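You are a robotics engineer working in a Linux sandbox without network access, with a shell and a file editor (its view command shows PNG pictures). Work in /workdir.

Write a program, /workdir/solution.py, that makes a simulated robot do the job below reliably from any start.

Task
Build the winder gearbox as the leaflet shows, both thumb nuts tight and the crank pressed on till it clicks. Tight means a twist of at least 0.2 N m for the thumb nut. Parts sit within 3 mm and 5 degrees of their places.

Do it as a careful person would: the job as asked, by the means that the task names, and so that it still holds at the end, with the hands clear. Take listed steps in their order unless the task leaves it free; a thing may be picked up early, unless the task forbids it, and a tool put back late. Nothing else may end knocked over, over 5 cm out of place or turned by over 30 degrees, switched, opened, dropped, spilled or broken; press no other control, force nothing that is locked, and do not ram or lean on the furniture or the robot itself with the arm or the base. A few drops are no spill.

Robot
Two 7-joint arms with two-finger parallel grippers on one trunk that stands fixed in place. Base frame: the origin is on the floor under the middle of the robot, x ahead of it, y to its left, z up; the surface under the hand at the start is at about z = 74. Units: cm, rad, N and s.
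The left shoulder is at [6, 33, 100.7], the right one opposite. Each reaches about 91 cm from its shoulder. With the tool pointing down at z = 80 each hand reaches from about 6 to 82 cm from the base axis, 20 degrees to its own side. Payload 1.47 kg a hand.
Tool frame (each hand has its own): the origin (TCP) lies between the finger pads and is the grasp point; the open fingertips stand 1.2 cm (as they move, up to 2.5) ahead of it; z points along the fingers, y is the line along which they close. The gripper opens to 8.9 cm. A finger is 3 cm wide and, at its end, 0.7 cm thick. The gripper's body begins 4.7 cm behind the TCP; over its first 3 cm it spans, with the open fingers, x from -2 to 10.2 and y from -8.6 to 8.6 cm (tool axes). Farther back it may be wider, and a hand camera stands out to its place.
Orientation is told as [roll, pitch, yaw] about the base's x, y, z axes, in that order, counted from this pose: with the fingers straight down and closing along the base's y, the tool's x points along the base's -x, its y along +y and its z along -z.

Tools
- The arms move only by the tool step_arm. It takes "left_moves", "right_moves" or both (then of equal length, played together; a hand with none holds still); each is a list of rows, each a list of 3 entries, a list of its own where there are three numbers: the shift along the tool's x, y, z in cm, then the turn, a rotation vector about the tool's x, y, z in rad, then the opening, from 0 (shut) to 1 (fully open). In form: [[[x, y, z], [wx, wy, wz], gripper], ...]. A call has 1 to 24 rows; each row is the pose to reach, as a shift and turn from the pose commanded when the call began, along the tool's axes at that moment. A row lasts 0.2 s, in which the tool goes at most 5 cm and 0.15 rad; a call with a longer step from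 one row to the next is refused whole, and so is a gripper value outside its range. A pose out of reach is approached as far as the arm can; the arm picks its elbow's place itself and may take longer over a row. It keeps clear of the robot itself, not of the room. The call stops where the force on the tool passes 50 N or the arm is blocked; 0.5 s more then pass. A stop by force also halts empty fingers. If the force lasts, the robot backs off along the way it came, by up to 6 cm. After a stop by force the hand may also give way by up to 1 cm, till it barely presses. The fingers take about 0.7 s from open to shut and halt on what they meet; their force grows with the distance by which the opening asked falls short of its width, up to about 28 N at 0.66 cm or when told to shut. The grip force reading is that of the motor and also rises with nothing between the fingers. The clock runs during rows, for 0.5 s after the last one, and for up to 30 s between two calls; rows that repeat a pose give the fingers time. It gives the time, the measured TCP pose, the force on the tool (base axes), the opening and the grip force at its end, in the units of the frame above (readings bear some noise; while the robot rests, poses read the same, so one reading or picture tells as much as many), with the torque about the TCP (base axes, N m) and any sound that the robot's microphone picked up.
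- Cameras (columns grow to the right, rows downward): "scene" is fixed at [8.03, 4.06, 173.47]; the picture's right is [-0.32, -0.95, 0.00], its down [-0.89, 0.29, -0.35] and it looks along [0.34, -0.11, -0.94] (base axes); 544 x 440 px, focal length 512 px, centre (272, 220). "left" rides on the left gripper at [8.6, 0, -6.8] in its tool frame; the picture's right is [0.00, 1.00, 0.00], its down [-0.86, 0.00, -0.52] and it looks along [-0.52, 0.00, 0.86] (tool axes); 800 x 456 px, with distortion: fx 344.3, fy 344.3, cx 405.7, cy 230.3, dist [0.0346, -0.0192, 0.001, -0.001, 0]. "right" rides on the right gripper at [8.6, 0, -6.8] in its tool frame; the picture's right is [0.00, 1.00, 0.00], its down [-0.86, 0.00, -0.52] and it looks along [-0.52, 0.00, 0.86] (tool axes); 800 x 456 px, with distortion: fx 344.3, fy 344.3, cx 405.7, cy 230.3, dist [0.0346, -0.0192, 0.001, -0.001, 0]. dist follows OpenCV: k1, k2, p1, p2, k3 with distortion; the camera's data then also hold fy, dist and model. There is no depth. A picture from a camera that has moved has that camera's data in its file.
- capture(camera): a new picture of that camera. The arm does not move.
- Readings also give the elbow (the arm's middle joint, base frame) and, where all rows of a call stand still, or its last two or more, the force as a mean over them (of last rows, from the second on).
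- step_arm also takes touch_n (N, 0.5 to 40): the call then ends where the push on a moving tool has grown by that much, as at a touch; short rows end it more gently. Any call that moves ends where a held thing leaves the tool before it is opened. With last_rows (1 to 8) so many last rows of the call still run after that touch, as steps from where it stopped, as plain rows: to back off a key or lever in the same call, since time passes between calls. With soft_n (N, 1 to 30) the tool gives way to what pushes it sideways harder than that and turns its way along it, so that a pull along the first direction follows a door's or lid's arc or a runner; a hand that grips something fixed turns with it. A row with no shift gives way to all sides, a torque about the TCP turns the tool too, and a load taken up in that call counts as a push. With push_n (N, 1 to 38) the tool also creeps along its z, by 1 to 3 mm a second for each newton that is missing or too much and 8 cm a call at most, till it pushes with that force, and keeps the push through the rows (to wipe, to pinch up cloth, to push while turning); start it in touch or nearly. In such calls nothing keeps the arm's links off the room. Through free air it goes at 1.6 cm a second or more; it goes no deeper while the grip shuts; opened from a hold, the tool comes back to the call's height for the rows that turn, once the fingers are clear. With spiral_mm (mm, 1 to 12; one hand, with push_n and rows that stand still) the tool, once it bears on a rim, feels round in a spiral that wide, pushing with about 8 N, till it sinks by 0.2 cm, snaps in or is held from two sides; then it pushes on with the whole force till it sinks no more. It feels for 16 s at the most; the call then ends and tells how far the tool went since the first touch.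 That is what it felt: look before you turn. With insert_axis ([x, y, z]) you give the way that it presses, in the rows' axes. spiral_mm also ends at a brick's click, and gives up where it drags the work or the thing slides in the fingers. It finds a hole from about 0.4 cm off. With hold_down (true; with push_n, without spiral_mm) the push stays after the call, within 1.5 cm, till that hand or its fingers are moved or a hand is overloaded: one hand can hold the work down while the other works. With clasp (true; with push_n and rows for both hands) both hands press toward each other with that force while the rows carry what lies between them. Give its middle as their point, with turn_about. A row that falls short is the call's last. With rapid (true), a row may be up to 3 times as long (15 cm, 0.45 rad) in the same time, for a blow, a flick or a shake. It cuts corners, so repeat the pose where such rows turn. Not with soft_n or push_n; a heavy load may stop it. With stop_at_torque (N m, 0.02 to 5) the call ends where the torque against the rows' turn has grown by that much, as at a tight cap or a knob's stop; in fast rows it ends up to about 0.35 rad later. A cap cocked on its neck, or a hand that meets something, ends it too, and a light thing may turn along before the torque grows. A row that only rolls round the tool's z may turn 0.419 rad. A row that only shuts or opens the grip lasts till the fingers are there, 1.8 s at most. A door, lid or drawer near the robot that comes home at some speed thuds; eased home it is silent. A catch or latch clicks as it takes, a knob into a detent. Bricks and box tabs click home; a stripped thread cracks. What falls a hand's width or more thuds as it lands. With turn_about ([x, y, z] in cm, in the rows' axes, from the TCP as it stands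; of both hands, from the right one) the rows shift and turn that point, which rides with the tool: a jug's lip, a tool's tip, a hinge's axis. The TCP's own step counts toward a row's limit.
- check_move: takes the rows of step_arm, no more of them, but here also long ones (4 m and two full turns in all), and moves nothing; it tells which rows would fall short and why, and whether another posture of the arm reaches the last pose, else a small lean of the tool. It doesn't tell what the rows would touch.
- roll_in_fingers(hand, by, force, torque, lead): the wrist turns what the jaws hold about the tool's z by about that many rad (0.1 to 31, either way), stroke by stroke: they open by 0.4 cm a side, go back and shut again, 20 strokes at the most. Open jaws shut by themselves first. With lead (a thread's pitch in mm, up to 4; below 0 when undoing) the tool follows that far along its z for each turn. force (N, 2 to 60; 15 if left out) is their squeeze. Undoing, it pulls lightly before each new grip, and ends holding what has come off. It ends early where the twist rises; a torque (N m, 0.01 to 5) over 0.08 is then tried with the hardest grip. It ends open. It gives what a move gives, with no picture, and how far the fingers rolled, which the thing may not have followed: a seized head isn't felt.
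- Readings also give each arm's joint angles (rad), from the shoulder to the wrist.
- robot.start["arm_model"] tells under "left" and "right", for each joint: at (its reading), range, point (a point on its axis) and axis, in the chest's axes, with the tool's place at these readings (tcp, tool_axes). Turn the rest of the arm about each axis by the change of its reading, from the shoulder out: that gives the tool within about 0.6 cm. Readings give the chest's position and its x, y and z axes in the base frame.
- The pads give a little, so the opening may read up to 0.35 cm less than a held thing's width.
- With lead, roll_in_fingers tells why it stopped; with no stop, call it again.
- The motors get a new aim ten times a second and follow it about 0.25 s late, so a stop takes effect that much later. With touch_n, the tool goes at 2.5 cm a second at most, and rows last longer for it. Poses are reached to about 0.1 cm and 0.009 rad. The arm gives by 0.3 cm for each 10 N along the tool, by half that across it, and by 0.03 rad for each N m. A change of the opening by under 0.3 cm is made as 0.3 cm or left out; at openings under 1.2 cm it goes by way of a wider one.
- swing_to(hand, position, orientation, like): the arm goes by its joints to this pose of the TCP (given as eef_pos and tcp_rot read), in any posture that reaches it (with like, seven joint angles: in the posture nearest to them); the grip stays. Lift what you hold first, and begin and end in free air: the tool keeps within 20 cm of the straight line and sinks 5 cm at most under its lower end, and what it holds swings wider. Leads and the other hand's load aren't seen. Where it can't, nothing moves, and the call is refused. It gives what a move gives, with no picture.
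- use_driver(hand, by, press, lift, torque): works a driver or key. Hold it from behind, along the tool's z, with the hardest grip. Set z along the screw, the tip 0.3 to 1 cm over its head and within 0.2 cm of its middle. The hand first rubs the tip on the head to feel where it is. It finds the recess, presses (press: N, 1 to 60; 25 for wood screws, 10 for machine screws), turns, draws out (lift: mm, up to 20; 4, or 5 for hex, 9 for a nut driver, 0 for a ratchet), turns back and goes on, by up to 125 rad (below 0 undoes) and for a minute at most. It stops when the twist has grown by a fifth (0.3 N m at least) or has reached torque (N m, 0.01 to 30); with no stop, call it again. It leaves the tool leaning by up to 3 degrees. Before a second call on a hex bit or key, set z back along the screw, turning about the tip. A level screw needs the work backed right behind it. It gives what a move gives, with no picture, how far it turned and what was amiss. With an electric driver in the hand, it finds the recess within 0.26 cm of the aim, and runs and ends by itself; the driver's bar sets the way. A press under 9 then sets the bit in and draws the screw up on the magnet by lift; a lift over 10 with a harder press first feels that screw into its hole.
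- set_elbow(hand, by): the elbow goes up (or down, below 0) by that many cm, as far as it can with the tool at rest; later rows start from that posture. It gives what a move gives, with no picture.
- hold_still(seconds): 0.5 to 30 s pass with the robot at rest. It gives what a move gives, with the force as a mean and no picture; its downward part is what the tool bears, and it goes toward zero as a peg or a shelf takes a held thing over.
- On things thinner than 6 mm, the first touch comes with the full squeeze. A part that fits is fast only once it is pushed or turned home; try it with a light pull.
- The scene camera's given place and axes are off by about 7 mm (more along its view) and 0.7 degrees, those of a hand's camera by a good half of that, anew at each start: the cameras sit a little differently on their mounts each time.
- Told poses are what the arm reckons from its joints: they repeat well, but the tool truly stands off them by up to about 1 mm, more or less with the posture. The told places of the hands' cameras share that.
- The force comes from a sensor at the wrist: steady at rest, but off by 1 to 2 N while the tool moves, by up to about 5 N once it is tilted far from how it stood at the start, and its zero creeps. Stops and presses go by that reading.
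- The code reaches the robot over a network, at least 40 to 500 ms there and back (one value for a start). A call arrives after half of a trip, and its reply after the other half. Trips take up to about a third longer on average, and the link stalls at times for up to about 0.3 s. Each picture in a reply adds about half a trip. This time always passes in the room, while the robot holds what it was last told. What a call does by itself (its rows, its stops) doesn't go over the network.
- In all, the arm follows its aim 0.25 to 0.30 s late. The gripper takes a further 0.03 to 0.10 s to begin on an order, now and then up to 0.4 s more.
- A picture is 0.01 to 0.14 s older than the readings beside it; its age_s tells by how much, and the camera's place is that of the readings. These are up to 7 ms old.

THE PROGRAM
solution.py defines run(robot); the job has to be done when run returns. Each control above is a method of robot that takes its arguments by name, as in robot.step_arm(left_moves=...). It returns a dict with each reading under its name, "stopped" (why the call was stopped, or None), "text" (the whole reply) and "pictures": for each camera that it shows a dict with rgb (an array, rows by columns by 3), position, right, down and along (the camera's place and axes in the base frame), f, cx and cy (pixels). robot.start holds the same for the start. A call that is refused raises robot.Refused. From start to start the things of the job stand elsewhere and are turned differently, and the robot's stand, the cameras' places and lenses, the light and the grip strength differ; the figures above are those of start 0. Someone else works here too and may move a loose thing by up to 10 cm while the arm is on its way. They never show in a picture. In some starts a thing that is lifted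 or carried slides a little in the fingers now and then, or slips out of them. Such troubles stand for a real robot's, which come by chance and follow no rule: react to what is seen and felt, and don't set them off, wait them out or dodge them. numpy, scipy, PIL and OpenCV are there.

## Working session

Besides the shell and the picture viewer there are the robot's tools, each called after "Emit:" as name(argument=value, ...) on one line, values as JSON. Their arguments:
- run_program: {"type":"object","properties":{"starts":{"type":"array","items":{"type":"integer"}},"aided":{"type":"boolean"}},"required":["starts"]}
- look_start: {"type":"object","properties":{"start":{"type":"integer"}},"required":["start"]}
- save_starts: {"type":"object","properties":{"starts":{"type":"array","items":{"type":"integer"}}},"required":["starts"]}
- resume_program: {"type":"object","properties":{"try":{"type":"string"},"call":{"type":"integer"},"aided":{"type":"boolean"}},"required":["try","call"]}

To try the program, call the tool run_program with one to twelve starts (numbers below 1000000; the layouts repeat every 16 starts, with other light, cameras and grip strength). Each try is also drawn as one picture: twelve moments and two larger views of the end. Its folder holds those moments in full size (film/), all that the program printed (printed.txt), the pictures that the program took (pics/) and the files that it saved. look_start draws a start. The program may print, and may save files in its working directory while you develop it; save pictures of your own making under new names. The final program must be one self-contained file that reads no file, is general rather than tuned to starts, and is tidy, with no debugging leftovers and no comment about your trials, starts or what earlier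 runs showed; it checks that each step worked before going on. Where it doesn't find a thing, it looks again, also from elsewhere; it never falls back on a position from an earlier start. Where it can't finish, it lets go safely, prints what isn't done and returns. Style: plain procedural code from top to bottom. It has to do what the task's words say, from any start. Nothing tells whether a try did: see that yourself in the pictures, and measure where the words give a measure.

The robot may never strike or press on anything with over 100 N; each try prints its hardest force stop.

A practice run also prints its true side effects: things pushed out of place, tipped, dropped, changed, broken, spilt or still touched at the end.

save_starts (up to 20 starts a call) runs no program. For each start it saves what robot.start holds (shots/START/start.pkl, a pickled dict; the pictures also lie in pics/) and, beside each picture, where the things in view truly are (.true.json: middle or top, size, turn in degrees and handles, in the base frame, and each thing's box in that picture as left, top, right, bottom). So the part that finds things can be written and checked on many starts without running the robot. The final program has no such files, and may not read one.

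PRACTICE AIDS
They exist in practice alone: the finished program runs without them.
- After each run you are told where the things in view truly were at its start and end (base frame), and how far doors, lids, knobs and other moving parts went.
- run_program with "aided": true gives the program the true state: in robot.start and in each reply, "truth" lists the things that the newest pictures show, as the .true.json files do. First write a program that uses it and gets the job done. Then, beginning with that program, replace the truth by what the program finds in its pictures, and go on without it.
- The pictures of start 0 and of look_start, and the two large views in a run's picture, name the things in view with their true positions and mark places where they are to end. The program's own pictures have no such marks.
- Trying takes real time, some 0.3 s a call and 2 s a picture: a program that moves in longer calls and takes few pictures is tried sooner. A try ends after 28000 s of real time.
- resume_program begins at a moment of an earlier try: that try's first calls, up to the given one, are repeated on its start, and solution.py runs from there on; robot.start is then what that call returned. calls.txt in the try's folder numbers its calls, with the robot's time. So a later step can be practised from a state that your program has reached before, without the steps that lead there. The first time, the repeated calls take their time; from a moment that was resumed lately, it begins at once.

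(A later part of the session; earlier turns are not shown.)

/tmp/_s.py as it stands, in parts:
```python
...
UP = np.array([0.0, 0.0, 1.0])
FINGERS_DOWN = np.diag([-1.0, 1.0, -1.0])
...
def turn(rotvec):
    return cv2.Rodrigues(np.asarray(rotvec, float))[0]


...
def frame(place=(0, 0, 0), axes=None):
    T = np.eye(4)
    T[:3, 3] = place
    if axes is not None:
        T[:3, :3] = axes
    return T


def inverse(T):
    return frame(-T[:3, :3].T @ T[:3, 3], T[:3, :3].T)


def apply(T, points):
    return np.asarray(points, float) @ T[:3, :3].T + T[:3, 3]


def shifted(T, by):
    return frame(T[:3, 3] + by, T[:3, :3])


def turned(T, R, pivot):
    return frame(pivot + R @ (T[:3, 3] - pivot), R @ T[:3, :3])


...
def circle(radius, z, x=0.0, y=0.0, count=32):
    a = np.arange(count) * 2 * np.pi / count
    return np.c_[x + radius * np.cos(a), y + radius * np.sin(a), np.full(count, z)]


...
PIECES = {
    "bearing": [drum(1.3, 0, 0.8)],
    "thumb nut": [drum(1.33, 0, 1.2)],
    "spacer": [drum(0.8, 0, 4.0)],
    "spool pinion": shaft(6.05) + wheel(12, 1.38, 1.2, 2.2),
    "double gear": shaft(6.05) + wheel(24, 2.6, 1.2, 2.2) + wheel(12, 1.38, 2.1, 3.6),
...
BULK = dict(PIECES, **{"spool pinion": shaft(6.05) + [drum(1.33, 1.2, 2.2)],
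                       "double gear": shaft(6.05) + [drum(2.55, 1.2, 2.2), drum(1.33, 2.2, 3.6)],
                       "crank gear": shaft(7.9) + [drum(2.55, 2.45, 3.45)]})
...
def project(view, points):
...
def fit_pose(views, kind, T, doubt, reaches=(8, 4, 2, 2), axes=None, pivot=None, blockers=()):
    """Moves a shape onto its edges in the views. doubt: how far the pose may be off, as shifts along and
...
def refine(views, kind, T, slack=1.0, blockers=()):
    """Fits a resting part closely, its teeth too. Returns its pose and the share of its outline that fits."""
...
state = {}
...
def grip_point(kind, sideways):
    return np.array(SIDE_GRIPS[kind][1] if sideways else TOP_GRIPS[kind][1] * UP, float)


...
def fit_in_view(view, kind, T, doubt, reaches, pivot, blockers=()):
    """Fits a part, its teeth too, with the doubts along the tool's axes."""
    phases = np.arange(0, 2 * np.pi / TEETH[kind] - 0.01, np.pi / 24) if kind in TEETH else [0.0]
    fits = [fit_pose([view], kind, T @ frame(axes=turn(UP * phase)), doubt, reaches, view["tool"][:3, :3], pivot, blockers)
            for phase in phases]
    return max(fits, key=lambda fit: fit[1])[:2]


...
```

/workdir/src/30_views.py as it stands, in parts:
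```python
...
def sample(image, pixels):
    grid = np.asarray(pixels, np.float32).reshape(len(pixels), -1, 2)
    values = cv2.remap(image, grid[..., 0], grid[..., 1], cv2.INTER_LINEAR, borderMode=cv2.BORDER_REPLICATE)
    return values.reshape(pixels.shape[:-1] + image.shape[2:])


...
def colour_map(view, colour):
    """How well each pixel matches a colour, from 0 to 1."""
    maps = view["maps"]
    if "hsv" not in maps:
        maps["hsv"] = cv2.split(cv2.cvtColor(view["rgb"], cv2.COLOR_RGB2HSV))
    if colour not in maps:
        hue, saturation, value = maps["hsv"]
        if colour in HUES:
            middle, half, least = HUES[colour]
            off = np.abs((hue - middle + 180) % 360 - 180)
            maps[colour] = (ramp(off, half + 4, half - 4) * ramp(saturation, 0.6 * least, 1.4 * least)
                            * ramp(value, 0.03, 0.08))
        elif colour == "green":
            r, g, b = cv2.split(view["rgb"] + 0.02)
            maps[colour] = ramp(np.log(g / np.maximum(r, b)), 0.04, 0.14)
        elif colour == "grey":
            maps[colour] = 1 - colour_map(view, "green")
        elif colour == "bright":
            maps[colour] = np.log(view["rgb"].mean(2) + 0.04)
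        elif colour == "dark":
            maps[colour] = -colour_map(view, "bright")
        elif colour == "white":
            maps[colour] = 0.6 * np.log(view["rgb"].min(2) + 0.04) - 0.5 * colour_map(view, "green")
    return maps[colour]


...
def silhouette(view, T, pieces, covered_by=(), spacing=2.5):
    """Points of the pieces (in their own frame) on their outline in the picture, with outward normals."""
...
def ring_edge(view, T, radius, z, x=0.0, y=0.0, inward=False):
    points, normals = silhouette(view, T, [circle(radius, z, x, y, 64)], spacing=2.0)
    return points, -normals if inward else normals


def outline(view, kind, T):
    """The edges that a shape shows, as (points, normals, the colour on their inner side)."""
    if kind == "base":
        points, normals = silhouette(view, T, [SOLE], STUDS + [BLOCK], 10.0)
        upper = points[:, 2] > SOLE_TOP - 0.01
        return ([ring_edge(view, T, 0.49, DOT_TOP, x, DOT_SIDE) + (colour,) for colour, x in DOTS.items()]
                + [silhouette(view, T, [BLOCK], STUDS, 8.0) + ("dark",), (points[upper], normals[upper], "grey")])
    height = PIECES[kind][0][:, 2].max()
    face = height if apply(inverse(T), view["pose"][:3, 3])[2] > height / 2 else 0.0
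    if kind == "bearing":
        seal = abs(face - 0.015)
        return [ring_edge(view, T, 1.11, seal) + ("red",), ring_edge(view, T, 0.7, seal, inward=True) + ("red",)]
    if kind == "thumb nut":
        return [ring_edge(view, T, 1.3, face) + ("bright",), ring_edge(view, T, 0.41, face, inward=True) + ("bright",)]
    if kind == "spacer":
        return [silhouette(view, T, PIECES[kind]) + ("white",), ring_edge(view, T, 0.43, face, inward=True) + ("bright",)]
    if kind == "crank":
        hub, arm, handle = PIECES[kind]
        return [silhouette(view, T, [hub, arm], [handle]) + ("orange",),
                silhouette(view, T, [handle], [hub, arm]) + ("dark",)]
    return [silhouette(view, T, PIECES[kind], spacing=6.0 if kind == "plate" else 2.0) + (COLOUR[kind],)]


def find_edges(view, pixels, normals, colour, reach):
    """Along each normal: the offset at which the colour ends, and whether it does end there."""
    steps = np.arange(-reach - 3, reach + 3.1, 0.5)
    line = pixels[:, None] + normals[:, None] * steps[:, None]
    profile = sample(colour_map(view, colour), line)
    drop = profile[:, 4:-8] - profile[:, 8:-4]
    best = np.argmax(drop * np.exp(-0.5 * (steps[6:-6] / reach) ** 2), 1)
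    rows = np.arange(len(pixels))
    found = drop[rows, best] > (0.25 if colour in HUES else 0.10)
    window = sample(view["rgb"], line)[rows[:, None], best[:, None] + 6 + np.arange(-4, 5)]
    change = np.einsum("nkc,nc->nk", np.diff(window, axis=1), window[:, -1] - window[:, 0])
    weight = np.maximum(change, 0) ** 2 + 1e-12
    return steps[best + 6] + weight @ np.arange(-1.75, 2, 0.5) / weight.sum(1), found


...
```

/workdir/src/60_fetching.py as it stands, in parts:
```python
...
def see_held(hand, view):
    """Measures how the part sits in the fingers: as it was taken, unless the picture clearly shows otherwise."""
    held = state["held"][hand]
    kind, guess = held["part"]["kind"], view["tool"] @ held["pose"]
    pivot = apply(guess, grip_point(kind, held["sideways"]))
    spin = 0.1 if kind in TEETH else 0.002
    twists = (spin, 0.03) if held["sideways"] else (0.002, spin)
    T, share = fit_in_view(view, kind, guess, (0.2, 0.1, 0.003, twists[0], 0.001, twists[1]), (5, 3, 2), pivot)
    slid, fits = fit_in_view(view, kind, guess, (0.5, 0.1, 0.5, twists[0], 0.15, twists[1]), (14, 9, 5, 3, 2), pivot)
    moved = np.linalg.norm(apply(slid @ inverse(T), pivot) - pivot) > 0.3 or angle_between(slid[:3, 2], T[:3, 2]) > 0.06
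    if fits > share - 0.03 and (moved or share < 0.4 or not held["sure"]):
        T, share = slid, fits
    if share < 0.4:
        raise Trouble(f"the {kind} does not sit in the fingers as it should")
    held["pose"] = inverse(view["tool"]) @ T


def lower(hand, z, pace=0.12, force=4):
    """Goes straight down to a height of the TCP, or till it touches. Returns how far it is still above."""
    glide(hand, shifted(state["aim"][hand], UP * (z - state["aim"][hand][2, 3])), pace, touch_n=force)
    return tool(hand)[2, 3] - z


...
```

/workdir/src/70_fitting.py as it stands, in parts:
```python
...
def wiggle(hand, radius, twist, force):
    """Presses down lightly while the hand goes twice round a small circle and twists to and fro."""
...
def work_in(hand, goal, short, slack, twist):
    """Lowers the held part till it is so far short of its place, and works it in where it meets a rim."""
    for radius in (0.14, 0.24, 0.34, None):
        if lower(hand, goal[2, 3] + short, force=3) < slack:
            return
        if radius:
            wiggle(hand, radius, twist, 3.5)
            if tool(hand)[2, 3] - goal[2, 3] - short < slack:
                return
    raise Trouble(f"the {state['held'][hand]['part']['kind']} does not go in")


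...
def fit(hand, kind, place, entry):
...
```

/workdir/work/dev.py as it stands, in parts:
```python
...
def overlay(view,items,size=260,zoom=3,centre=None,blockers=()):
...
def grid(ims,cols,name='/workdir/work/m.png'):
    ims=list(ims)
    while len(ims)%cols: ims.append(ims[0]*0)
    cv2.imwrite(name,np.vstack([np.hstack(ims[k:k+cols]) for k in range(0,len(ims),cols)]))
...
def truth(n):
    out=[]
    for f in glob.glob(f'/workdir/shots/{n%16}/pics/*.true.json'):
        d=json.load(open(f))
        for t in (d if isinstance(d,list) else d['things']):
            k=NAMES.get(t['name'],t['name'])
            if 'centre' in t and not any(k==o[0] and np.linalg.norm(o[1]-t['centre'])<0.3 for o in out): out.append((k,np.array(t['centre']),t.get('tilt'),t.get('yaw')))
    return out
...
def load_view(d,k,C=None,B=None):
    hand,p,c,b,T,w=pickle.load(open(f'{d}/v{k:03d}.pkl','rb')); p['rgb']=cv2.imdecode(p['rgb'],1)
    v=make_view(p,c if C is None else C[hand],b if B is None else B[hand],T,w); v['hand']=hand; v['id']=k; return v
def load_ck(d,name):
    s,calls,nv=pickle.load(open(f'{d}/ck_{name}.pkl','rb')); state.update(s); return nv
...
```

```bash
cd /workdir; cat work/wrap.py work/e7.py work/dev.py work/rs.sh work/brief.sh work/build.sh; ls runs/016_start0 | head -100
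```

```text
# ---- development wrapper: logs, pictures, checkpoints ----
import pickle, time as _time, traceback
np.set_printoptions(precision=3, suppress=True, linewidth=220)
LOG = open('log.txt', 'w'); CALLS = [0]; VIEWS = [0]
def note(*a):
    print(*a, file=LOG, flush=True)
class Spy:
    def __init__(s, robot): s.r = robot; s.Refused = robot.Refused; s.start = robot.start
    def __getattr__(s, name):
        def f(**kw):
            CALLS[0] += 1
            try: r = getattr(s.r, name)(**kw)
            except s.r.Refused as e:
                CALLS[0] -= 1; note('  %s REFUSED %s' % (name, e), {k: np.round(v, 3) if k != 'hand' else v for k, v in kw.items()} if name == 'swing_to' else ''); raise
            if name == 'capture':
                s.pic = r['pictures'][kw['camera']]; return r
            h = kw.get('hand') or ('left' if 'left_moves' in kw else 'right')
            g = {k: v for k, v in kw.items() if k not in ('left_moves', 'right_moves', 'hand', 'position', 'orientation', 'like')}
            extra = ' | '.join(l for l in r['text'].split('\n') if l.strip() and not l.startswith(('left', 'right', 'chest', 'time', 'stopped')))
            if name == 'check_move': note('  check', r['text']); return r
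            note('  #%d %.0fs %s %s' % (CALLS[0], r['time'], name[:4], h[0]), r[h + '_eef_pos'], r[h + '_tcp_rot'], 'F', r[h + '_wrist_force'], 'Mz', r[h + '_moment'][2], 'w', r[h + '_grip_width'], g or '', (r['stopped'] or '').split('; the commanded')[0], extra[:260], *(['q', np.array(r[h + '_joint angles'])] if name == 'swing_to' else []))
            return r
        return f
_look = look
def look(hand):
    v = _look(hand); VIEWS[0] += 1; v['id'] = VIEWS[0]
    p = dict(state['robot'].pic); p['rgb'] = cv2.imencode('.png', p['rgb'])[1]
    pickle.dump((hand, p, state['correction'][hand], state['balance'][hand], v['tool'], v['width']), open('v%03d.pkl' % VIEWS[0], 'wb'))
    note('  view', VIEWS[0], hand)
    return v
def rel(T): return (T[:3, 3], T[:3, 2], round(float(heading(T[:3, 0])), 3))
def spy_on(name, before=None, after=None):
    f = globals()[name]
    def g(*a, **k):
        b = before(*a, **k) if before else None
        r = f(*a, **k)
        if after: after(b, r, *a, **k)
        return r
    globals()[name] = g
spy_on('fit_in_view', None, lambda b, r, view, kind, T, *a, **k: note('     fit', kind, round(r[1], 2), *rel(inverse(view['tool']) @ r[0])))
spy_on('see_held', lambda h, v: note('   held was', *rel(state['held'][h]['pose']), 'tool-aim', (v['tool'] - state['aim'][h])[:3, 3]), lambda b, r, h, v: note('   held now', *rel(state['held'][h]['pose'])))
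spy_on('move_base', lambda c: note('   base moves', (c @ state['base'] - state['base'])[:2, 3], round(rotvec_of(c[:3, :3])[2], 4)))
spy_on('pick_up', lambda p, h, g, w, q, s: note('PICK', p['kind'], *rel(p['pose']), h, s, *yaw_and_lean(g[:3, :3])))
spy_on('check_place', None, lambda b, r, p, v: note('   at', *rel(p['pose'])))
spy_on('bring_over', lambda h, p, e: note('FIT', state['held'][h]['part']['kind'], p, h), lambda b, r, *a: note('   goal', r[:3, 3]))
spy_on('feel_top', None, lambda b, r, *a, **k: note('   TOP off', round(r, 3)))
spy_on('put_down', lambda *a: note('PUT DOWN')); spy_on('hand_over', lambda *a: note('HAND OVER'))
spy_on('search', lambda: lost_parts() and note('SEARCH', [p['kind'] for p in lost_parts()]))
def checkpoint(name):
    pickle.dump(({k: v for k, v in state.items() if k not in ('robot', 'now')}, CALLS[0], VIEWS[0]), open('ck_%s.pkl' % name, 'wb'))
    note('CHECKPOINT', name, 'call', CALLS[0])
def restore(robot, path):
    s, CALLS[0], VIEWS[0] = pickle.load(open(path, 'rb')); state.update(s); state.update(robot=robot, now=robot.start)
def tell_parts():
    for p in state['parts']:
        T = p['pose']
        note('   ', p['kind'], None if T is None else (apply(T, (body_of(p['kind']).min(0) + body_of(p['kind']).max(0)) / 2), round(np.degrees(np.arccos(min(1, T[2, 2]))))))
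RESUME=('014_start0',0); LAST=12
def run(robot):
    robot=Spy(robot); first=0
    if RESUME: restore(robot,'/workdir/runs/%s/ck_%d.pkl'%RESUME); first=RESUME[1]
    else: begin(robot); survey(); tell_parts()
    try:
        for k,(kind,x,z,entry) in list(enumerate(STEPS))[first:LAST]:
            checkpoint(str(k))
            for attempt in range(3):
                try:
                    fit(fetch(kind,(x,0,z)),kind,(x,0,z),entry); break
                except Trouble as t:
                    note('TROUBLE',t)
                    for h in HANDS:
                        if h in state['held']: lift_clear(h)
                        elif tool(h)[2,3]<86: glide(h,backed(state['aim'][h],7))
            else: return
        checkpoint(str(LAST))
    except Exception: note(traceback.format_exc())
import glob,pickle,json,time
for _f in sorted(glob.glob('/workdir/src/*.py')): exec(compile(open(_f).read(),_f,'exec'),globals())
np.set_printoptions(precision=3,suppress=True,linewidth=200)
def corr(c): return frame(c[:3],turn(c[3:]))
def pkl_view(f,hand,c):
    d=pickle.load(open(f,'rb')); l=d['last']
    tool=frame(l[hand+'_eef_pos'],Rotation.from_euler('xyz',l[hand+'_tcp_rot']).as_matrix()@FINGERS_DOWN)
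    return make_view(d['pic'],corr(c),1,tool,l[hand+'_grip_width'])
def overlay(view,items,size=260,zoom=3,centre=None,blockers=()):
    hid=hidden_mask(view,blockers); ms=[match_outline(view,k,T,hid,2)+[T] for k,T in items]
    if centre is None: 
        k,T=items[0]; centre=project(view,apply(T,np.vstack(PIECES[k]).mean(0) if k in PIECES else np.zeros(3)))
    o=np.array(centre)-size/2
    M=np.array([[zoom,0,-o[0]*zoom],[0,zoom,-o[1]*zoom]])
    im=cv2.warpAffine((view['rgb'][:,:,::-1]**0.8*255).astype(np.uint8),M,(int(size*zoom),int(size*zoom)),flags=cv2.INTER_CUBIC)
    for pts,n,e,f,T in ms:
        px=project(view,apply(T,pts)); ok=f&(np.abs(((px-e)*n).sum(1))<1)
        for p,k in zip(px,ok): cv2.circle(im,tuple(((p-o)*zoom*8).astype(int)),6,(0,255,0) if k else (255,0,255),-1,cv2.LINE_AA,3)
    return im
def grid(ims,cols,name='/workdir/work/m.png'):
    ims=list(ims)
    while len(ims)%cols: ims.append(ims[0]*0)
    cv2.imwrite(name,np.vstack([np.hstack(ims[k:k+cols]) for k in range(0,len(ims),cols)]))
def survey_views(d):
    return {h:[make_view(p,np.eye(4),1,T,w) for hh,p,T,w in pickle.load(open(d+'/survey.pkl','rb')) if hh==h] for h in HANDS}
NAMES={'ball bearing':'bearing','spacer tube':'spacer','bearing plate':'plate'}
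def truth(n):
    out=[]
    for f in glob.glob(f'/workdir/shots/{n%16}/pics/*.true.json'):
        d=json.load(open(f))
        for t in (d if isinstance(d,list) else d['things']):
            k=NAMES.get(t['name'],t['name'])
            if 'centre' in t and not any(k==o[0] and np.linalg.norm(o[1]-t['centre'])<0.3 for o in out): out.append((k,np.array(t['centre']),t.get('tilt'),t.get('yaw')))
    return out
def box_centre(k,T):
    P=np.vstack(BULK[k]); return apply(T,(P.min(0)+P.max(0))/2)
def load_view(d,k,C=None,B=None):
    hand,p,c,b,T,w=pickle.load(open(f'{d}/v{k:03d}.pkl','rb')); p['rgb']=cv2.imdecode(p['rgb'],1)
    v=make_view(p,c if C is None else C[hand],b if B is None else B[hand],T,w); v['hand']=hand; v['id']=k; return v
def load_ck(d,name):
    s,calls,nv=pickle.load(open(f'{d}/ck_{name}.pkl','rb')); state.update(s); return nv
def all_views(d):
    n=load_ck(d,'survey'); return [load_view(d,k,state['correction'],state['balance']) for k in range(1,n+1)]
#!/bin/bash
# rs.sh script run step last : build for a resume and tell the call number
cd /workdir; sed -i "1s/.*/RESUME=('$2',$3); LAST=$4/" work/$1.py; [ "$2" = none ] && sed -i "1s/.*/RESUME=None; LAST=$4/" work/$1.py; work/build.sh $1; [ "$2" = none ] || grep "CHECKPOINT $3 " runs/$2/log.txt
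#!/bin/bash
# brief.sh log : the log without the plain moves
grep -vE '^  view|^   at |^  #[0-9]+ [0-9]+s (swin|step) [lr] .* w [0-9.]+ *(q .*|\{.touch_n.: [0-9.]+\} *)?$' $1 | sed -e 's/stopped in row \([0-9]*\) ([a-z]* hand): the force on the tool changed by as much as was asked/touch\1/' -e 's/np.float64//g' -e 's/  */ /g' | cut -c1-${2:-170}
#!/bin/bash
cd /workdir; for f in src/*.py; do cat $f; echo; echo; done > /tmp/_s.py; cat /tmp/_s.py work/wrap.py work/$1.py > solution.py; python3 -c "import ast;ast.parse(open('/workdir/solution.py').read())"
calls.txt
ck_0.pkl
ck_1.pkl
ck_2.pkl
ck_3.pkl
ck_4.pkl
ck_5.pkl
ck_6.pkl
ck_7.pkl
film
film.png
log.txt
pics
printed.txt
solution.py
v017.pkl
v018.pkl
v019.pkl
v020.pkl
v021.pkl
v022.pkl
v023.pkl
v024.pkl
v025.pkl
v026.pkl
v027.pkl
v028.pkl
v029.pkl
v030.pkl
v031.pkl
v032.pkl
v033.pkl
v034.pkl
v035.pkl
v036.pkl
v037.pkl
v038.pkl
v039.pkl
v040.pkl
v041.pkl
v042.pkl
v043.pkl
v044.pkl
v045.pkl
v046.pkl
v047.pkl
```

```bash
cd /workdir; work/brief.sh runs/016_start0/log.txt 200 | sed -n '/CHECKPOINT 6/,$p'; grep -n "view" runs/016_start0/log.txt | tail -12
```

```text
CHECKPOINT 6 call 192
PICK spacer [37.378 -6.072 73.996] [ 0. -0. 1.] 0.0 left fit 0.7853981633989414 [0. 0. 0.]
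FIT spacer (8.26, 0, 2.0) left
 held was [-0.004 0. 4.534] [ 0.001 -0. -1. ] -2.357 tool-aim [-0.071 -0.003 0.002]
 fit spacer 0.97 [-0.147 0.015 4.534] [ 0.001 -0. -1. ] -2.357
 fit spacer 0.96 [-0.151 0.015 4.541] [ 0.001 -0. -1. ] -2.357
 held now [-0.147 0.015 4.534] [ 0.001 -0. -1. ] -2.357
 base moves [ 0.021 -0.003] -0.002
 goal [ 48.485 -15.117 80.534]
 #207 346s step l [48.56, -15.1, 80.54] [-0.002, 0.0, -1.569] F [0.5, -0.1, 0.5] Mz 0.01 w 1.6 {'touch_n': 3} touch24 
CHECKPOINT 7 call 209
PICK spacer [57.442 12.76 73.984] [-0. 0. 1.] -0.0 left fit -1.8325957145950331 [-0. -0. 0.]
FIT spacer (-8.26, 0, 2.0) left
 held was [0.005 0. 4.52 ] [ 0.002 0. -1. ] 1.309 tool-aim [-0.132 -0.087 -0.01 ]
 fit spacer 0.45 [0.023 0.012 4.52 ] [ 0.002 0. -1. ] 1.309
 fit spacer 0.52 [0.501 0.023 4.22 ] [-0.027 -0. -1. ] 1.309
 held now [0.501 0.023 4.22 ] [-0.027 -0. -1. ] 1.309
 base moves [-0.03 0.026] 0.0012
 goal [48.469 1.678 80.232]
 #223 369s step l [48.48, 1.63, 86.1] [-0.002, -0.024, 1.567] F [-0.2, 0.3, 0.6] Mz 0.0 w 1.6 {'touch_n': 3} touch3 
 #224 374s step l [48.58, 1.61, 86.1] [-0.003, -0.021, 1.567] F [0.1, -1.1, 2.9] Mz 0.0 w 1.6 {'push_n': 3.5} 
 #225 375s step l [48.48, 1.65, 86.1] [-0.002, -0.026, 1.567] F [-0.1, 0.1, 0.6] Mz 0.0 w 1.6 {'touch_n': 3} touch2 
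 #226 381s step l [48.59, 1.67, 86.09] [-0.006, -0.023, 1.569] F [1.2, -0.4, 3.1] Mz 0.01 w 1.6 {'push_n': 3.5} 
 #227 382s step l [48.57, 1.69, 86.09] [0.0, -0.026, 1.567] F [0.0, 0.1, 0.8] Mz 0.0 w 1.6 {'touch_n': 3} touch2 
 #228 387s step l [48.52, 1.56, 85.16] [-0.003, -0.023, 1.573] F [1.5, -2.5, 1.0] Mz 0.01 w 1.6 {'push_n': 3.5} 
 #229 389s step l [48.5, 1.56, 84.96] [-0.007, -0.019, 1.571] F [2.2, -3.2, -0.5] Mz 0.01 w 1.6 {'touch_n': 3} touch3 
TROUBLE the spacer does not go in
FIT spacer (-8.26, 0, 2.0) left
 held was [0.501 0.023 4.22 ] [-0.027 -0. -1. ] 1.309 tool-aim [-0.155 -0.076 0.039]
 fit spacer 0.24 [0.385 0.027 4.22 ] [-0.027 -0. -1. ] 1.309
 fit spacer 0.54 [1.087 0.042 4.03 ] [-0.178 -0. -0.984] 1.313
 held now [1.087 0.042 4.03 ] [-0.178 -0. -0.984] 1.313
 base moves [-0.051 0.026] 0.0046
 goal [48.398 1.665 80.159]
 #235 395s step l [48.39, 1.66, 86.11] [-0.002, -0.178, 1.575] F [0.2, 0.1, 0.6] Mz 0.02 w 1.6 {'touch_n': 3} touch2 
 #236 401s step l [48.5, 1.7, 86.09] [-0.006, -0.176, 1.576] F [0.3, 0.2, 3.1] Mz 0.01 w 1.6 {'push_n': 3.5} 
 #237 402s step l [48.49, 1.71, 86.09] [-0.002, -0.178, 1.575] F [-0.1, 0.2, 0.2] Mz 0.0 w 1.6 {'touch_n': 3} touch2 
 #238 408s step l [48.53, 1.72, 86.09] [-0.007, -0.175, 1.576] F [1.2, -0.3, 3.2] Mz 0.01 w 1.6 {'push_n': 3.5} 
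 #239 409s step l [48.51, 1.73, 86.09] [-0.002, -0.178, 1.574] F [0.1, 0.2, 0.3] Mz 0.02 w 1.6 {'touch_n': 3} touch2 
 #240 414s step l [48.54, 1.78, 86.09] [-0.006, -0.178, 1.578] F [1.4, 0.8, 4.3] Mz 0.02 w 1.6 {'push_n': 3.5} 
 #241 415s step l [48.5, 1.77, 86.09] [-0.006, -0.178, 1.58] F [0.5, 0.3, 0.9] Mz 0.02 w 1.6 {'touch_n': 3} touch2 
TROUBLE the spacer does not go in
FIT spacer (-8.26, 0, 2.0) left
 held was [1.087 0.042 4.03 ] [-0.178 -0. -0.984] 1.313 tool-aim [-0.071 -0.113 0.033]
 fit spacer 0.57 [1.09 0.034 4.03 ] [-0.179 -0. -0.984] 1.313
 fit spacer 0.57 [0.771 0.03 4.251] [-0.165 -0. -0.986] 1.312
 held now [0.771 0.03 4.251] [-0.165 -0. -0.986] 1.312
 base moves [ 0.022 -0.023] -0.0003
 goal [48.411 1.351 80.32 ]
 #247 422s step l [48.46, 1.31, 86.1] [-0.002, -0.166, 1.576] F [0.4, -0.1, 0.2] Mz 0.01 w 1.6 {'touch_n': 3} touch3 
 #248 427s step l [48.53, 1.37, 86.1] [-0.005, -0.164, 1.578] F [1.3, 0.1, 3.3] Mz 0.03 w 1.6 {'push_n': 3.5} 
 #249 428s step l [48.41, 1.36, 86.1] [-0.001, -0.166, 1.576] F [0.8, 0.3, 0.2] Mz 0.03 w 1.6 {'touch_n': 3} touch3 
 #250 434s step l [48.57, 1.49, 86.08] [-0.005, -0.162, 1.58] F [1.2, -0.3, 3.5] Mz 0.01 w 1.6 {'push_n': 3.5} 
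 #251 435s step l [48.47, 1.56, 86.08] [-0.007, -0.162, 1.581] F [0.5, 0.1, 0.8] Mz 0.01 w 1.6 {'touch_n': 3} touch3 
 #252 441s step l [48.47, 1.38, 85.2] [-0.003, -0.157, 1.576] F [1.0, -3.9, 1.8] Mz 0.01 w 1.6 {'push_n': 3.5} 
 #253 442s step l [48.46, 1.38, 85.07] [-0.003, -0.157, 1.578] F [2.1, -2.5, -1.2] Mz 0.01 w 1.6 {'touch_n': 3} touch3 
TROUBLE the spacer does not go in
184:  view 36 left
205:  view 37 left
208:  view 38 left
216:  view 39 left
241:  view 40 left
244:  view 41 left
253:  view 42 left
269:  view 43 left
272:  view 44 left
280:  view 45 left
300:  view 46 left
320:  view 47 left
```

```bash
cd /workdir; cat > /tmp/a.py <<'E'
exec(open('/workdir/work/dev.py').read())
d='runs/016_start0'; load_ck(d,'7')
ims=[]
for k in (42,45,46,47):
    v=load_view(d,k)
    T=v['tool']@frame((0,0,4.52),FINGERS_DOWN)
    ims.append(overlay(v,[('spacer',T)],size=200,zoom=3))
grid(ims,2)
E
python3 /tmp/a.py
```

```text
(no output)
```

View /workdir/work/m.png

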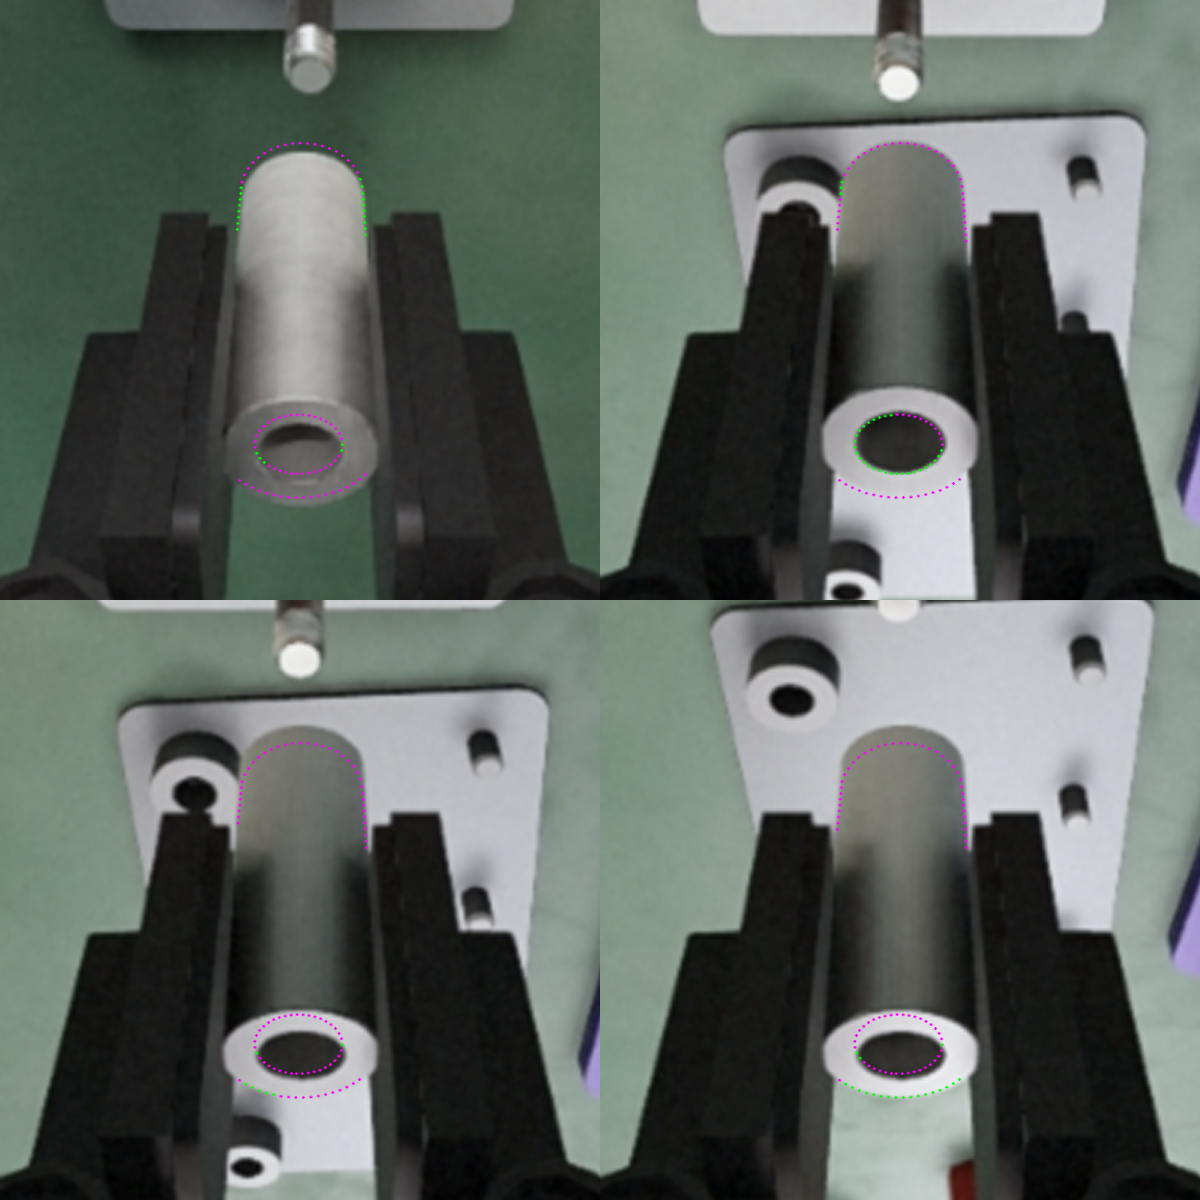

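```bash
cd /workdir; python3 - <<'E'
import re
p='src/30_views.py'; s=open(p).read()
s=s.replace('''        return [silhouette(view, T, PIECES[kind]) + ("white",), ring_edge(view, T, 0.43, face, inward=True) + ("bright",)]
''','''        points, normals = silhouette(view, T, PIECES[kind])
        beyond = np.abs(points[:, 2] - face) > 0.01
        return [(points[beyond], normals[beyond], "any"), ring_edge(view, T, 0.8, face) + ("any",),
                ring_edge(view, T, 0.43, face, inward=True) + ("any",)]
''')
s=s.replace('''    profile = sample(colour_map(view, colour), line)
    drop = profile[:, 4:-8] - profile[:, 8:-4]
''','''    profile = sample(colour_map(view, colour), line)
    drop = profile[:, 4:-8] - profile[:, 8:-4]
    if colour == "any":
        drop = np.linalg.norm(drop, axis=2)
''')
s=s.replace('''        elif colour == "dark":
''','''        elif colour == "any":
            maps[colour] = np.log(view["rgb"] + 0.1) * 0.7
        elif colour == "dark":
''')
open(p,'w').write(s)
E
cat > /tmp/a.py <<'E'
exec(open('/workdir/work/dev.py').read())
d='runs/016_start0'; load_ck(d,'7')
ims=[]
for k in (42,45,46,47):
    v=load_view(d,k)
    G=v['tool']@frame((0,0,4.52),FINGERS_DOWN); pivot=apply(G,grip_point('spacer',False))
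    for doubt,re in (((0.2,0.1,0.003,0.002,0.001,0.002),(5,3,2)),((0.5,0.1,0.5,0.002,0.15,0.002),(14,9,5,3,2))):
        T,s=fit_in_view(v,'spacer',G,doubt,re,pivot); L=inverse(v['tool'])@T; print(k,round(s,2),L[:3,3],L[:3,2])
    ims.append(overlay(v,[('spacer',T)],size=180,zoom=2.2))
for ks,p in (((40,41),(37.378,-6.072)),((43,44),(57.442,12.76))):
    vs=[load_view(d,k) for k in ks]
    T,s=refine(vs,'spacer',frame(p+(74,)),0.4); print(T[:3,3],s)
    for v in vs: ims.append(overlay(v,[('spacer',T)],size=180,zoom=2.2))
grid(ims,4)
print([t for t in truth(0) if t[0]=='spacer'])
E
python3 /tmp/a.py
```

```text
42 0.86 [-0.128  0.015  4.52 ] [ 0. -0. -1.]
42 0.85 [-0.153  0.014  4.545] [-0.001 -0.    -1.   ]
45 0.79 [0.018 0.008 4.52 ] [-0.  0. -1.]
45 0.52 [0.105 0.002 5.009] [-0.141  0.    -0.99 ]
46 0.16 [-0.012  0.017  4.52 ] [-0. -0. -1.]
46 0.86 [0.359 0.008 4.518] [-0.144  0.001 -0.99 ]
47 0.32 [0.002 0.024 4.52 ] [-0. -0. -1.]
47 0.99 [0.354 0.011 4.535] [-0.148  0.001 -0.989]
[37.427 -6.056 74.028] 0.8650793650793651
[57.519 12.75  74.038] 0.9203187250996016
[('spacer', array([37.5, -6.1, 76. ]), 0, 173.0), ('spacer', array([57.5, 12.7, 76. ]), 0, 134.0)]
```

View /workdir/work/m.png

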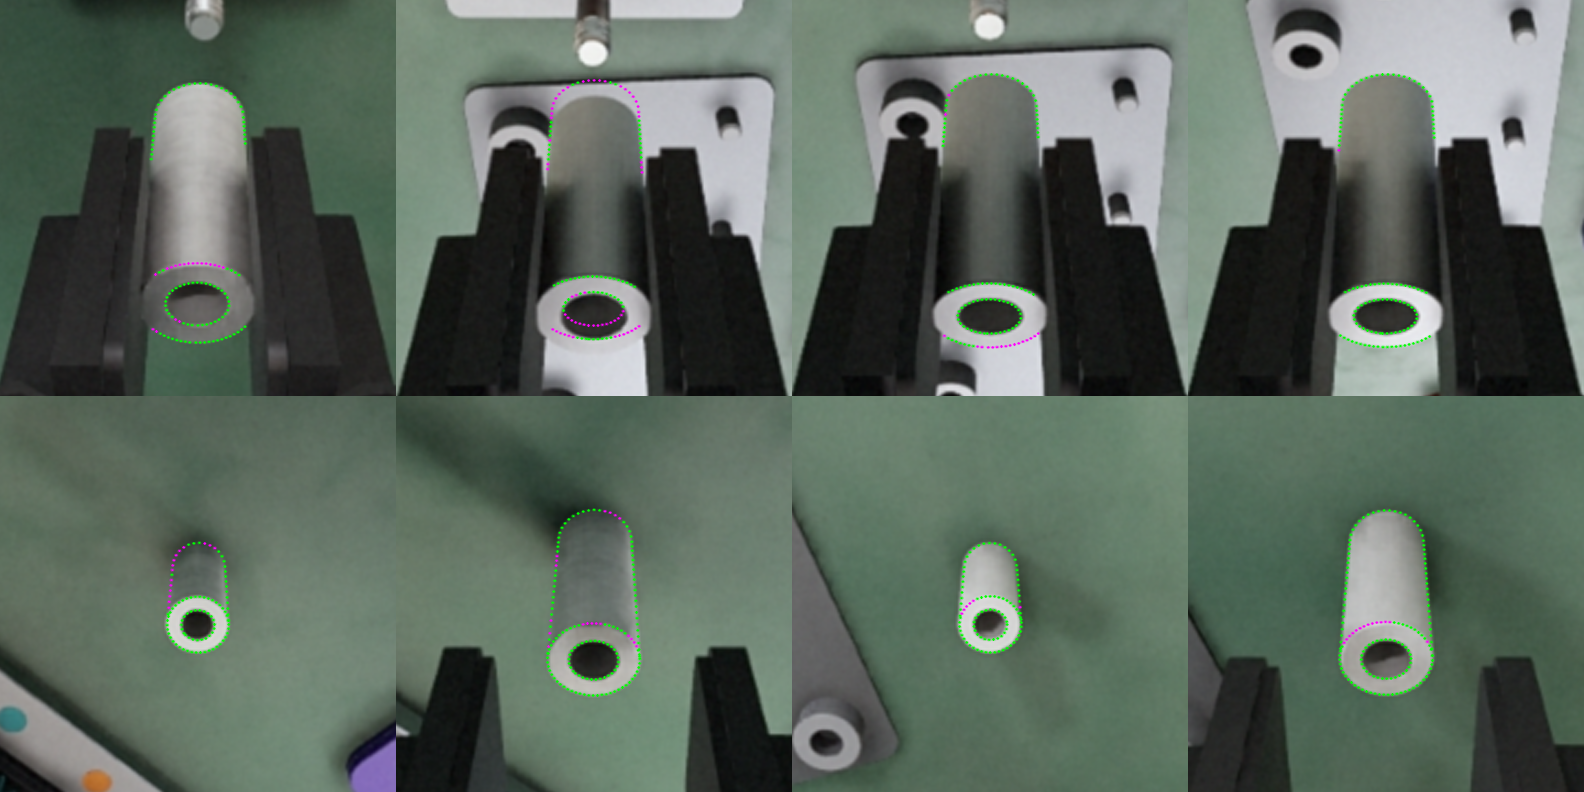

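```bash
cd /workdir; python3 - <<'E'
p='src/60_fetching.py'; s=open(p).read()
old=s[s.index("    slid, fits = fit_in_view(view, kind, guess, (0.5"):s.index("    moved = np.linalg.norm(apply(slid")]
new='''    loose = (0.5, 0.1, 0.5, twists[0], 0.15, twists[1])
    slid, fits = fit_in_view(view, kind, guess, loose, (14, 9, 5, 3, 2), pivot)
    for down, pitch in [(d, p) for d in (0, 0.4, 0.9) for p in (0, 0.15, -0.15, 0.35, -0.35)]:
        if max(share, fits) < 0.7:
            start = shifted(turned(guess, turn(view["tool"][:3, 1] * pitch), pivot), -down * UP)
            slid, fits = max((slid, fits), fit_in_view(view, kind, start, loose, (7, 4, 2, 2), pivot), key=lambda fit: fit[1])
'''
s=s.replace(old,new)
s=s.replace('''    if fits > share - 0.03 and (moved''','''    if fits > share + (-0.03 if fits > 0.7 else 0.12) and (moved''')
open(p,'w').write(s)
p='src/70_fitting.py'; s=open(p).read()
s=s.replace('''    for radius in (0.14, 0.24, 0.34, None):
        if lower(hand, goal[2, 3] + short, force=3) < slack:
            return
        if radius:
            wiggle(hand, radius, twist, 3.5)
''','''    for radius, force in ((0.14, 3), (0.24, 3), (0.34, 4), (0.15, 6), (None, 7)):
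        if lower(hand, goal[2, 3] + short, force=force) < slack:
            return
        if radius:
            wiggle(hand, radius, twist, force + 0.5)
''')
open(p,'w').write(s)
E
work/rs.sh e7 016_start0 7 12; tail -3 runs/016_start0/calls.txt; sed -n 208,210p runs/016_start0/calls.txt | cut -c1-150
```

```text
CHECKPOINT 7 call 209
252 440.7 s step_arm
253 442.0 s step_arm
254 443.0 s step_arm
208 346.9 s step_arm
209 348.4 s step_arm
210 349.9 s step_arm
```

Emit:
resume_program(try="016_start0", call=209)

```text
start 0: the program ran to its end; ended at 402 s after 33 calls; force stops 0; side effects: gb plate is still touched; picture: runs/017_start0/film.png
truly, at the start (base frame, cm): crank gear middle [67.8, 23.0, 77.9], turned 9.0 degrees; double gear middle [48.2, 28.7, 77.0], turned 162.0 degrees; spool pinion middle [47.5, 18.3, 77.3], turned -5.0 degrees; ball bearing middle [32.3, -27.7, 74.4], turned 153.0 degrees; ball bearing middle [38.7, -14.9, 74.4], turned 76.0 degrees; ball bearing middle [32.0, -36.5, 74.4], turned 152.0 degrees; ball bearing middle [45.0, -31.0, 74.4], turned 55.0 degrees; ball bearing middle [52.0, -26.3, 74.4], turned -136.0 degrees; ball bearing middle [57.5, -9.4, 74.4], turned -51.0 degrees; bearing plate middle [37.5, 11.9, 74.4], turned -92.0 degrees; spacer tube middle [37.5, -6.1, 76.0], turned 173.0 degrees; spacer tube middle [57.5, 12.7, 76.0], turned 134.0 degrees; thumb nut middle [28.1, -6.1, 74.6], turned -164.0 degrees; thumb nut middle [47.9, -43.2, 74.6], turned -137.0 degrees; crank middle [32.7, 27.9, 74.9], turned -94.0 degrees; gear holder middle [47.3, 16.4, 74.7], turned -87.0 degrees
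truly, at the end (base frame, cm): crank gear middle [48.5, -3.4, 79.2], turned -159.0 degrees; double gear middle [48.4, -7.0, 78.3], turned -136.0 degrees; spool pinion middle [48.5, -10.6, 78.3], turned -20.0 degrees; ball bearing middle [32.3, -27.7, 74.4], turned 153.0 degrees; ball bearing middle [32.0, -36.5, 74.4], turned 152.0 degrees; ball bearing middle [45.0, -31.0, 74.4], turned 55.0 degrees; ball bearing middle [48.5, -10.6, 75.9], turned -48.0 degrees; bearing plate middle [48.4, -7.1, 84.8], turned -90.0 degrees; spacer tube middle [48.5, -15.2, 78.0], turned 38.0 degrees; spacer tube middle [48.5, 1.2, 78.0], turned -31.0 degrees; thumb nut middle [28.1, -6.1, 74.6], turned -164.0 degrees; thumb nut middle [47.9, -43.2, 74.6], turned -137.0 degrees; crank middle [32.7, 27.9, 74.9], turned -94.0 degrees; gearbox base middle [48.5, -7.0, 77.8], turned -90.0 degrees; gear holder middle [47.3, 16.4, 74.7], turned -87.0 degrees; gearbox leaflet middle [77.1, -4.8, 87.3], turned -87.0 degrees
truly, parts that move: brown mailer right inner wall turns from 90 (shut) to 0 (open) degrees: 0 at the start, 0 to 0 on the way, 0 at the end
```

```bash
cd /workdir; work/brief.sh runs/017_start0/log.txt 200
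```

```text
CHECKPOINT 7 call 209
PICK spacer [57.442 12.76 73.984] [-0. 0. 1.] -0.0 left fit -1.8325957145950331 [-0. -0. 0.]
FIT spacer (-8.26, 0, 2.0) left
 held was [0.015 0. 4.495] [-0.002 -0. -1. ] 1.31 tool-aim [-0.134 -0.06 -0.073]
 fit spacer 0.78 [-0.033 0.005 4.495] [-0.002 0.001 -1. ] 1.31
 fit spacer 0.53 [ 0.163 -0.006 4.923] [-0.155 0. -0.988] 1.313
 held now [-0.033 0.005 4.495] [-0.002 0.001 -1. ] 1.31
 base moves [-0.031 0.002] 0.0016
 goal [48.451 1.223 80.495]
 #223 372s step l [48.51, 1.28, 85.08] [-0.004, -0.005, 1.569] F [1.3, 0.7, -0.5] Mz 0.0 w 1.6 {'touch_n': 3} touch7 
 #224 378s step l [48.51, 1.27, 82.91] [-0.005, -0.004, 1.571] F [2.8, 1.2, 1.1] Mz 0.0 w 1.6 {'push_n': 3.5} 
 #225 383s step l [48.51, 1.3, 80.55] [-0.002, -0.004, 1.569] F [1.4, 0.7, 0.7] Mz 0.0 w 1.6 {'touch_n': 3} touch23 
CHECKPOINT 8 call 227
PICK plate [37.33 11.905 74. ] [-0. 0. 1.] 1.536 left fit 1.535902456208196 [-0. -0. 0.]
FIT plate (0.0, 0, 6.0) left
 held was [-0.005 0. 2.506] [-0.001 0. -1. ] 3.142 tool-aim [-0.116 -0.047 -0.068]
 fit plate 0.77 [-0.004 0.029 2.505] [-0.001 0. -1. ] -3.14
 fit plate 0.79 [-0.088 0.027 2.469] [-0.001 0. -1. ] -3.141
 held now [-0.004 0.029 2.505] [-0.001 0. -1. ] -3.14
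TROUBLE the base is not where it was
FIT plate (0.0, 0, 6.0) left
 held was [-0.004 0.029 2.505] [-0.001 0. -1. ] -3.14 tool-aim [-0.154 -0.065 -0.084]
 fit plate 0.77 [-0.012 0.03 2.505] [-0.002 0. -1. ] -3.14
 fit plate 0.8 [-0.032 0.027 2.471] [-0.001 0. -1. ] -3.14
 held now [-0.012 0.03 2.505] [-0.002 0. -1. ] -3.14
TROUBLE the base is not where it was
FIT plate (0.0, 0, 6.0) left
 held was [-0.012 0.03 2.505] [-0.002 0. -1. ] -3.14 tool-aim [-0.152 -0.055 -0.092]
 fit plate 0.78 [-0.013 0.032 2.504] [-0.002 0. -1. ] -3.14
 fit plate 0.8 [-0.119 0.029 2.479] [-0.003 0. -1. ] -3.14
 held now [-0.013 0.032 2.504] [-0.002 0. -1. ] -3.14
TROUBLE the base is not where it was
```

```bash
cd /workdir; grep view runs/017_start0/log.txt | tail -4; cat > /tmp/a.py <<'E'
exec(open('/workdir/work/dev.py').read())
d='runs/017_start0'; load_ck(d,'8')
v=load_view(d,48)
bl=[(p["pose"], BULK[p["kind"]]) for p in state["parts"] if p["placed"]]+[(v['tool']@frame((0,0.03,2.505),turn(UP*np.pi)@np.diag([1,-1,-1.])),BULK['plate'])]
print(fit_pose([v],'base',state['base by']['left'],(0.2, 0.2, 0, 0, 0, 0.01), (10, 5, 2, 2), blockers=bl)[1:])
im=overlay(v,[('base',state['base by']['left']),('plate',bl[-1][0])],size=800,zoom=1.6,centre=(400,400),blockers=bl[:-1])
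cv2.imwrite('work/m.png',im[:730])
E
python3 /tmp/a.py
```

```text
  view 47 left
  view 48 left
  view 49 left
  view 50 left
(0.0, 0)
```

View /workdir/work/m.png

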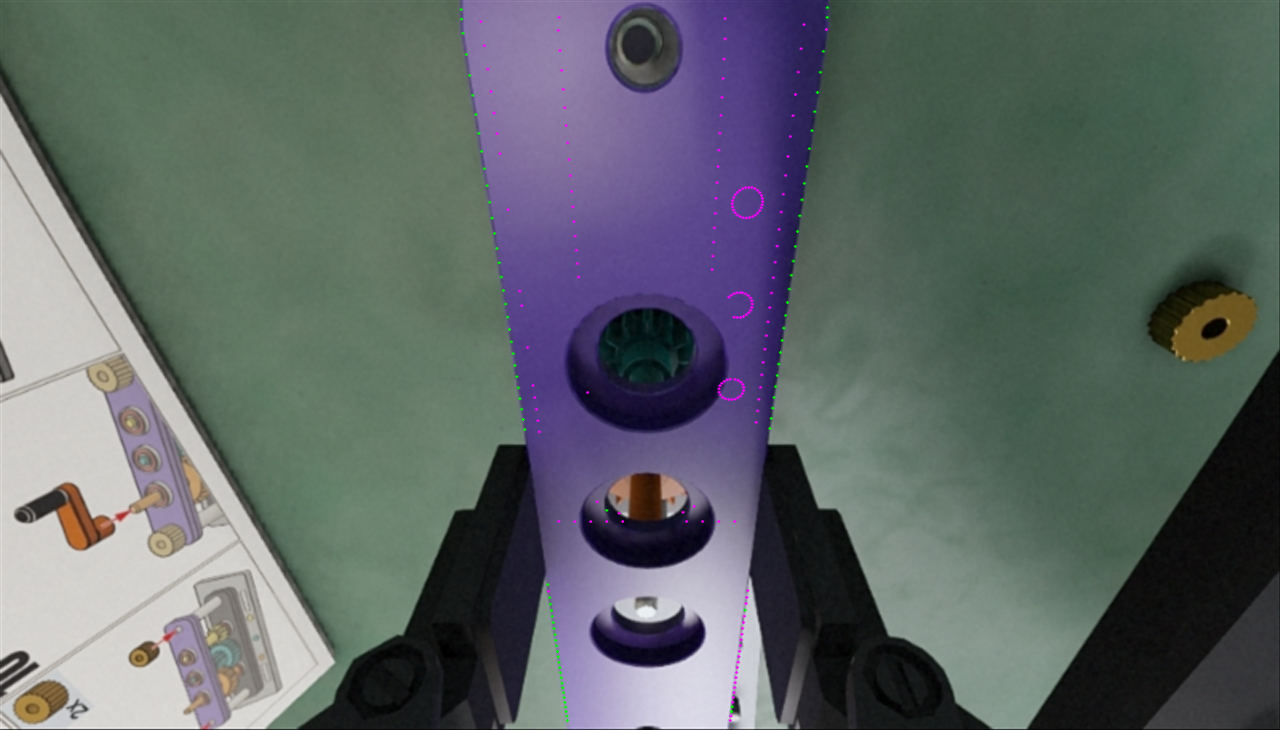

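```bash
cd /workdir; cat > /tmp/a.py <<'E'
exec(open('/workdir/work/dev.py').read())
d='runs/017_start0'; load_ck(d,'8')
v=load_view(d,48)
T=v['tool']@frame((0,0.03,2.505),turn(UP*np.pi)@np.diag([1,-1,-1.]))
# rectify the top face
xs=np.arange(-9.6,9.6,0.0125); ys=np.arange(-2.6,2.6,0.0125)
ims=[]
for vv,TT in ((v,T),(load_view(d,47),frame((37.33,11.905,74),turn(UP*1.536))),(load_view(d,46),frame((37.33,11.905,74),turn(UP*1.536)))):
    P=np.stack(np.meshgrid(xs,ys),-1); P=np.concatenate([P,np.full(P.shape[:2]+(1,),0.9)],-1)
    im=(sample(vv['rgb'],project(vv,apply(TT,P)))[:,:,::-1]**0.7*255).astype(np.uint8).copy()
    for x,r in ((0,1.42),(3.63,1.42),(-3.63,1.42),(8.26,0.55),(-8.26,0.55)):
        for a in np.arange(0,6.28,0.2): cv2.circle(im,(int((x+9.6+r*np.cos(a))/0.0125),int((2.6+r*np.sin(a))/0.0125)),1,(0,255,0),-1)
    ims.append(im)
grid(ims,1)
E
python3 /tmp/a.py
```

```text
(no output)
```

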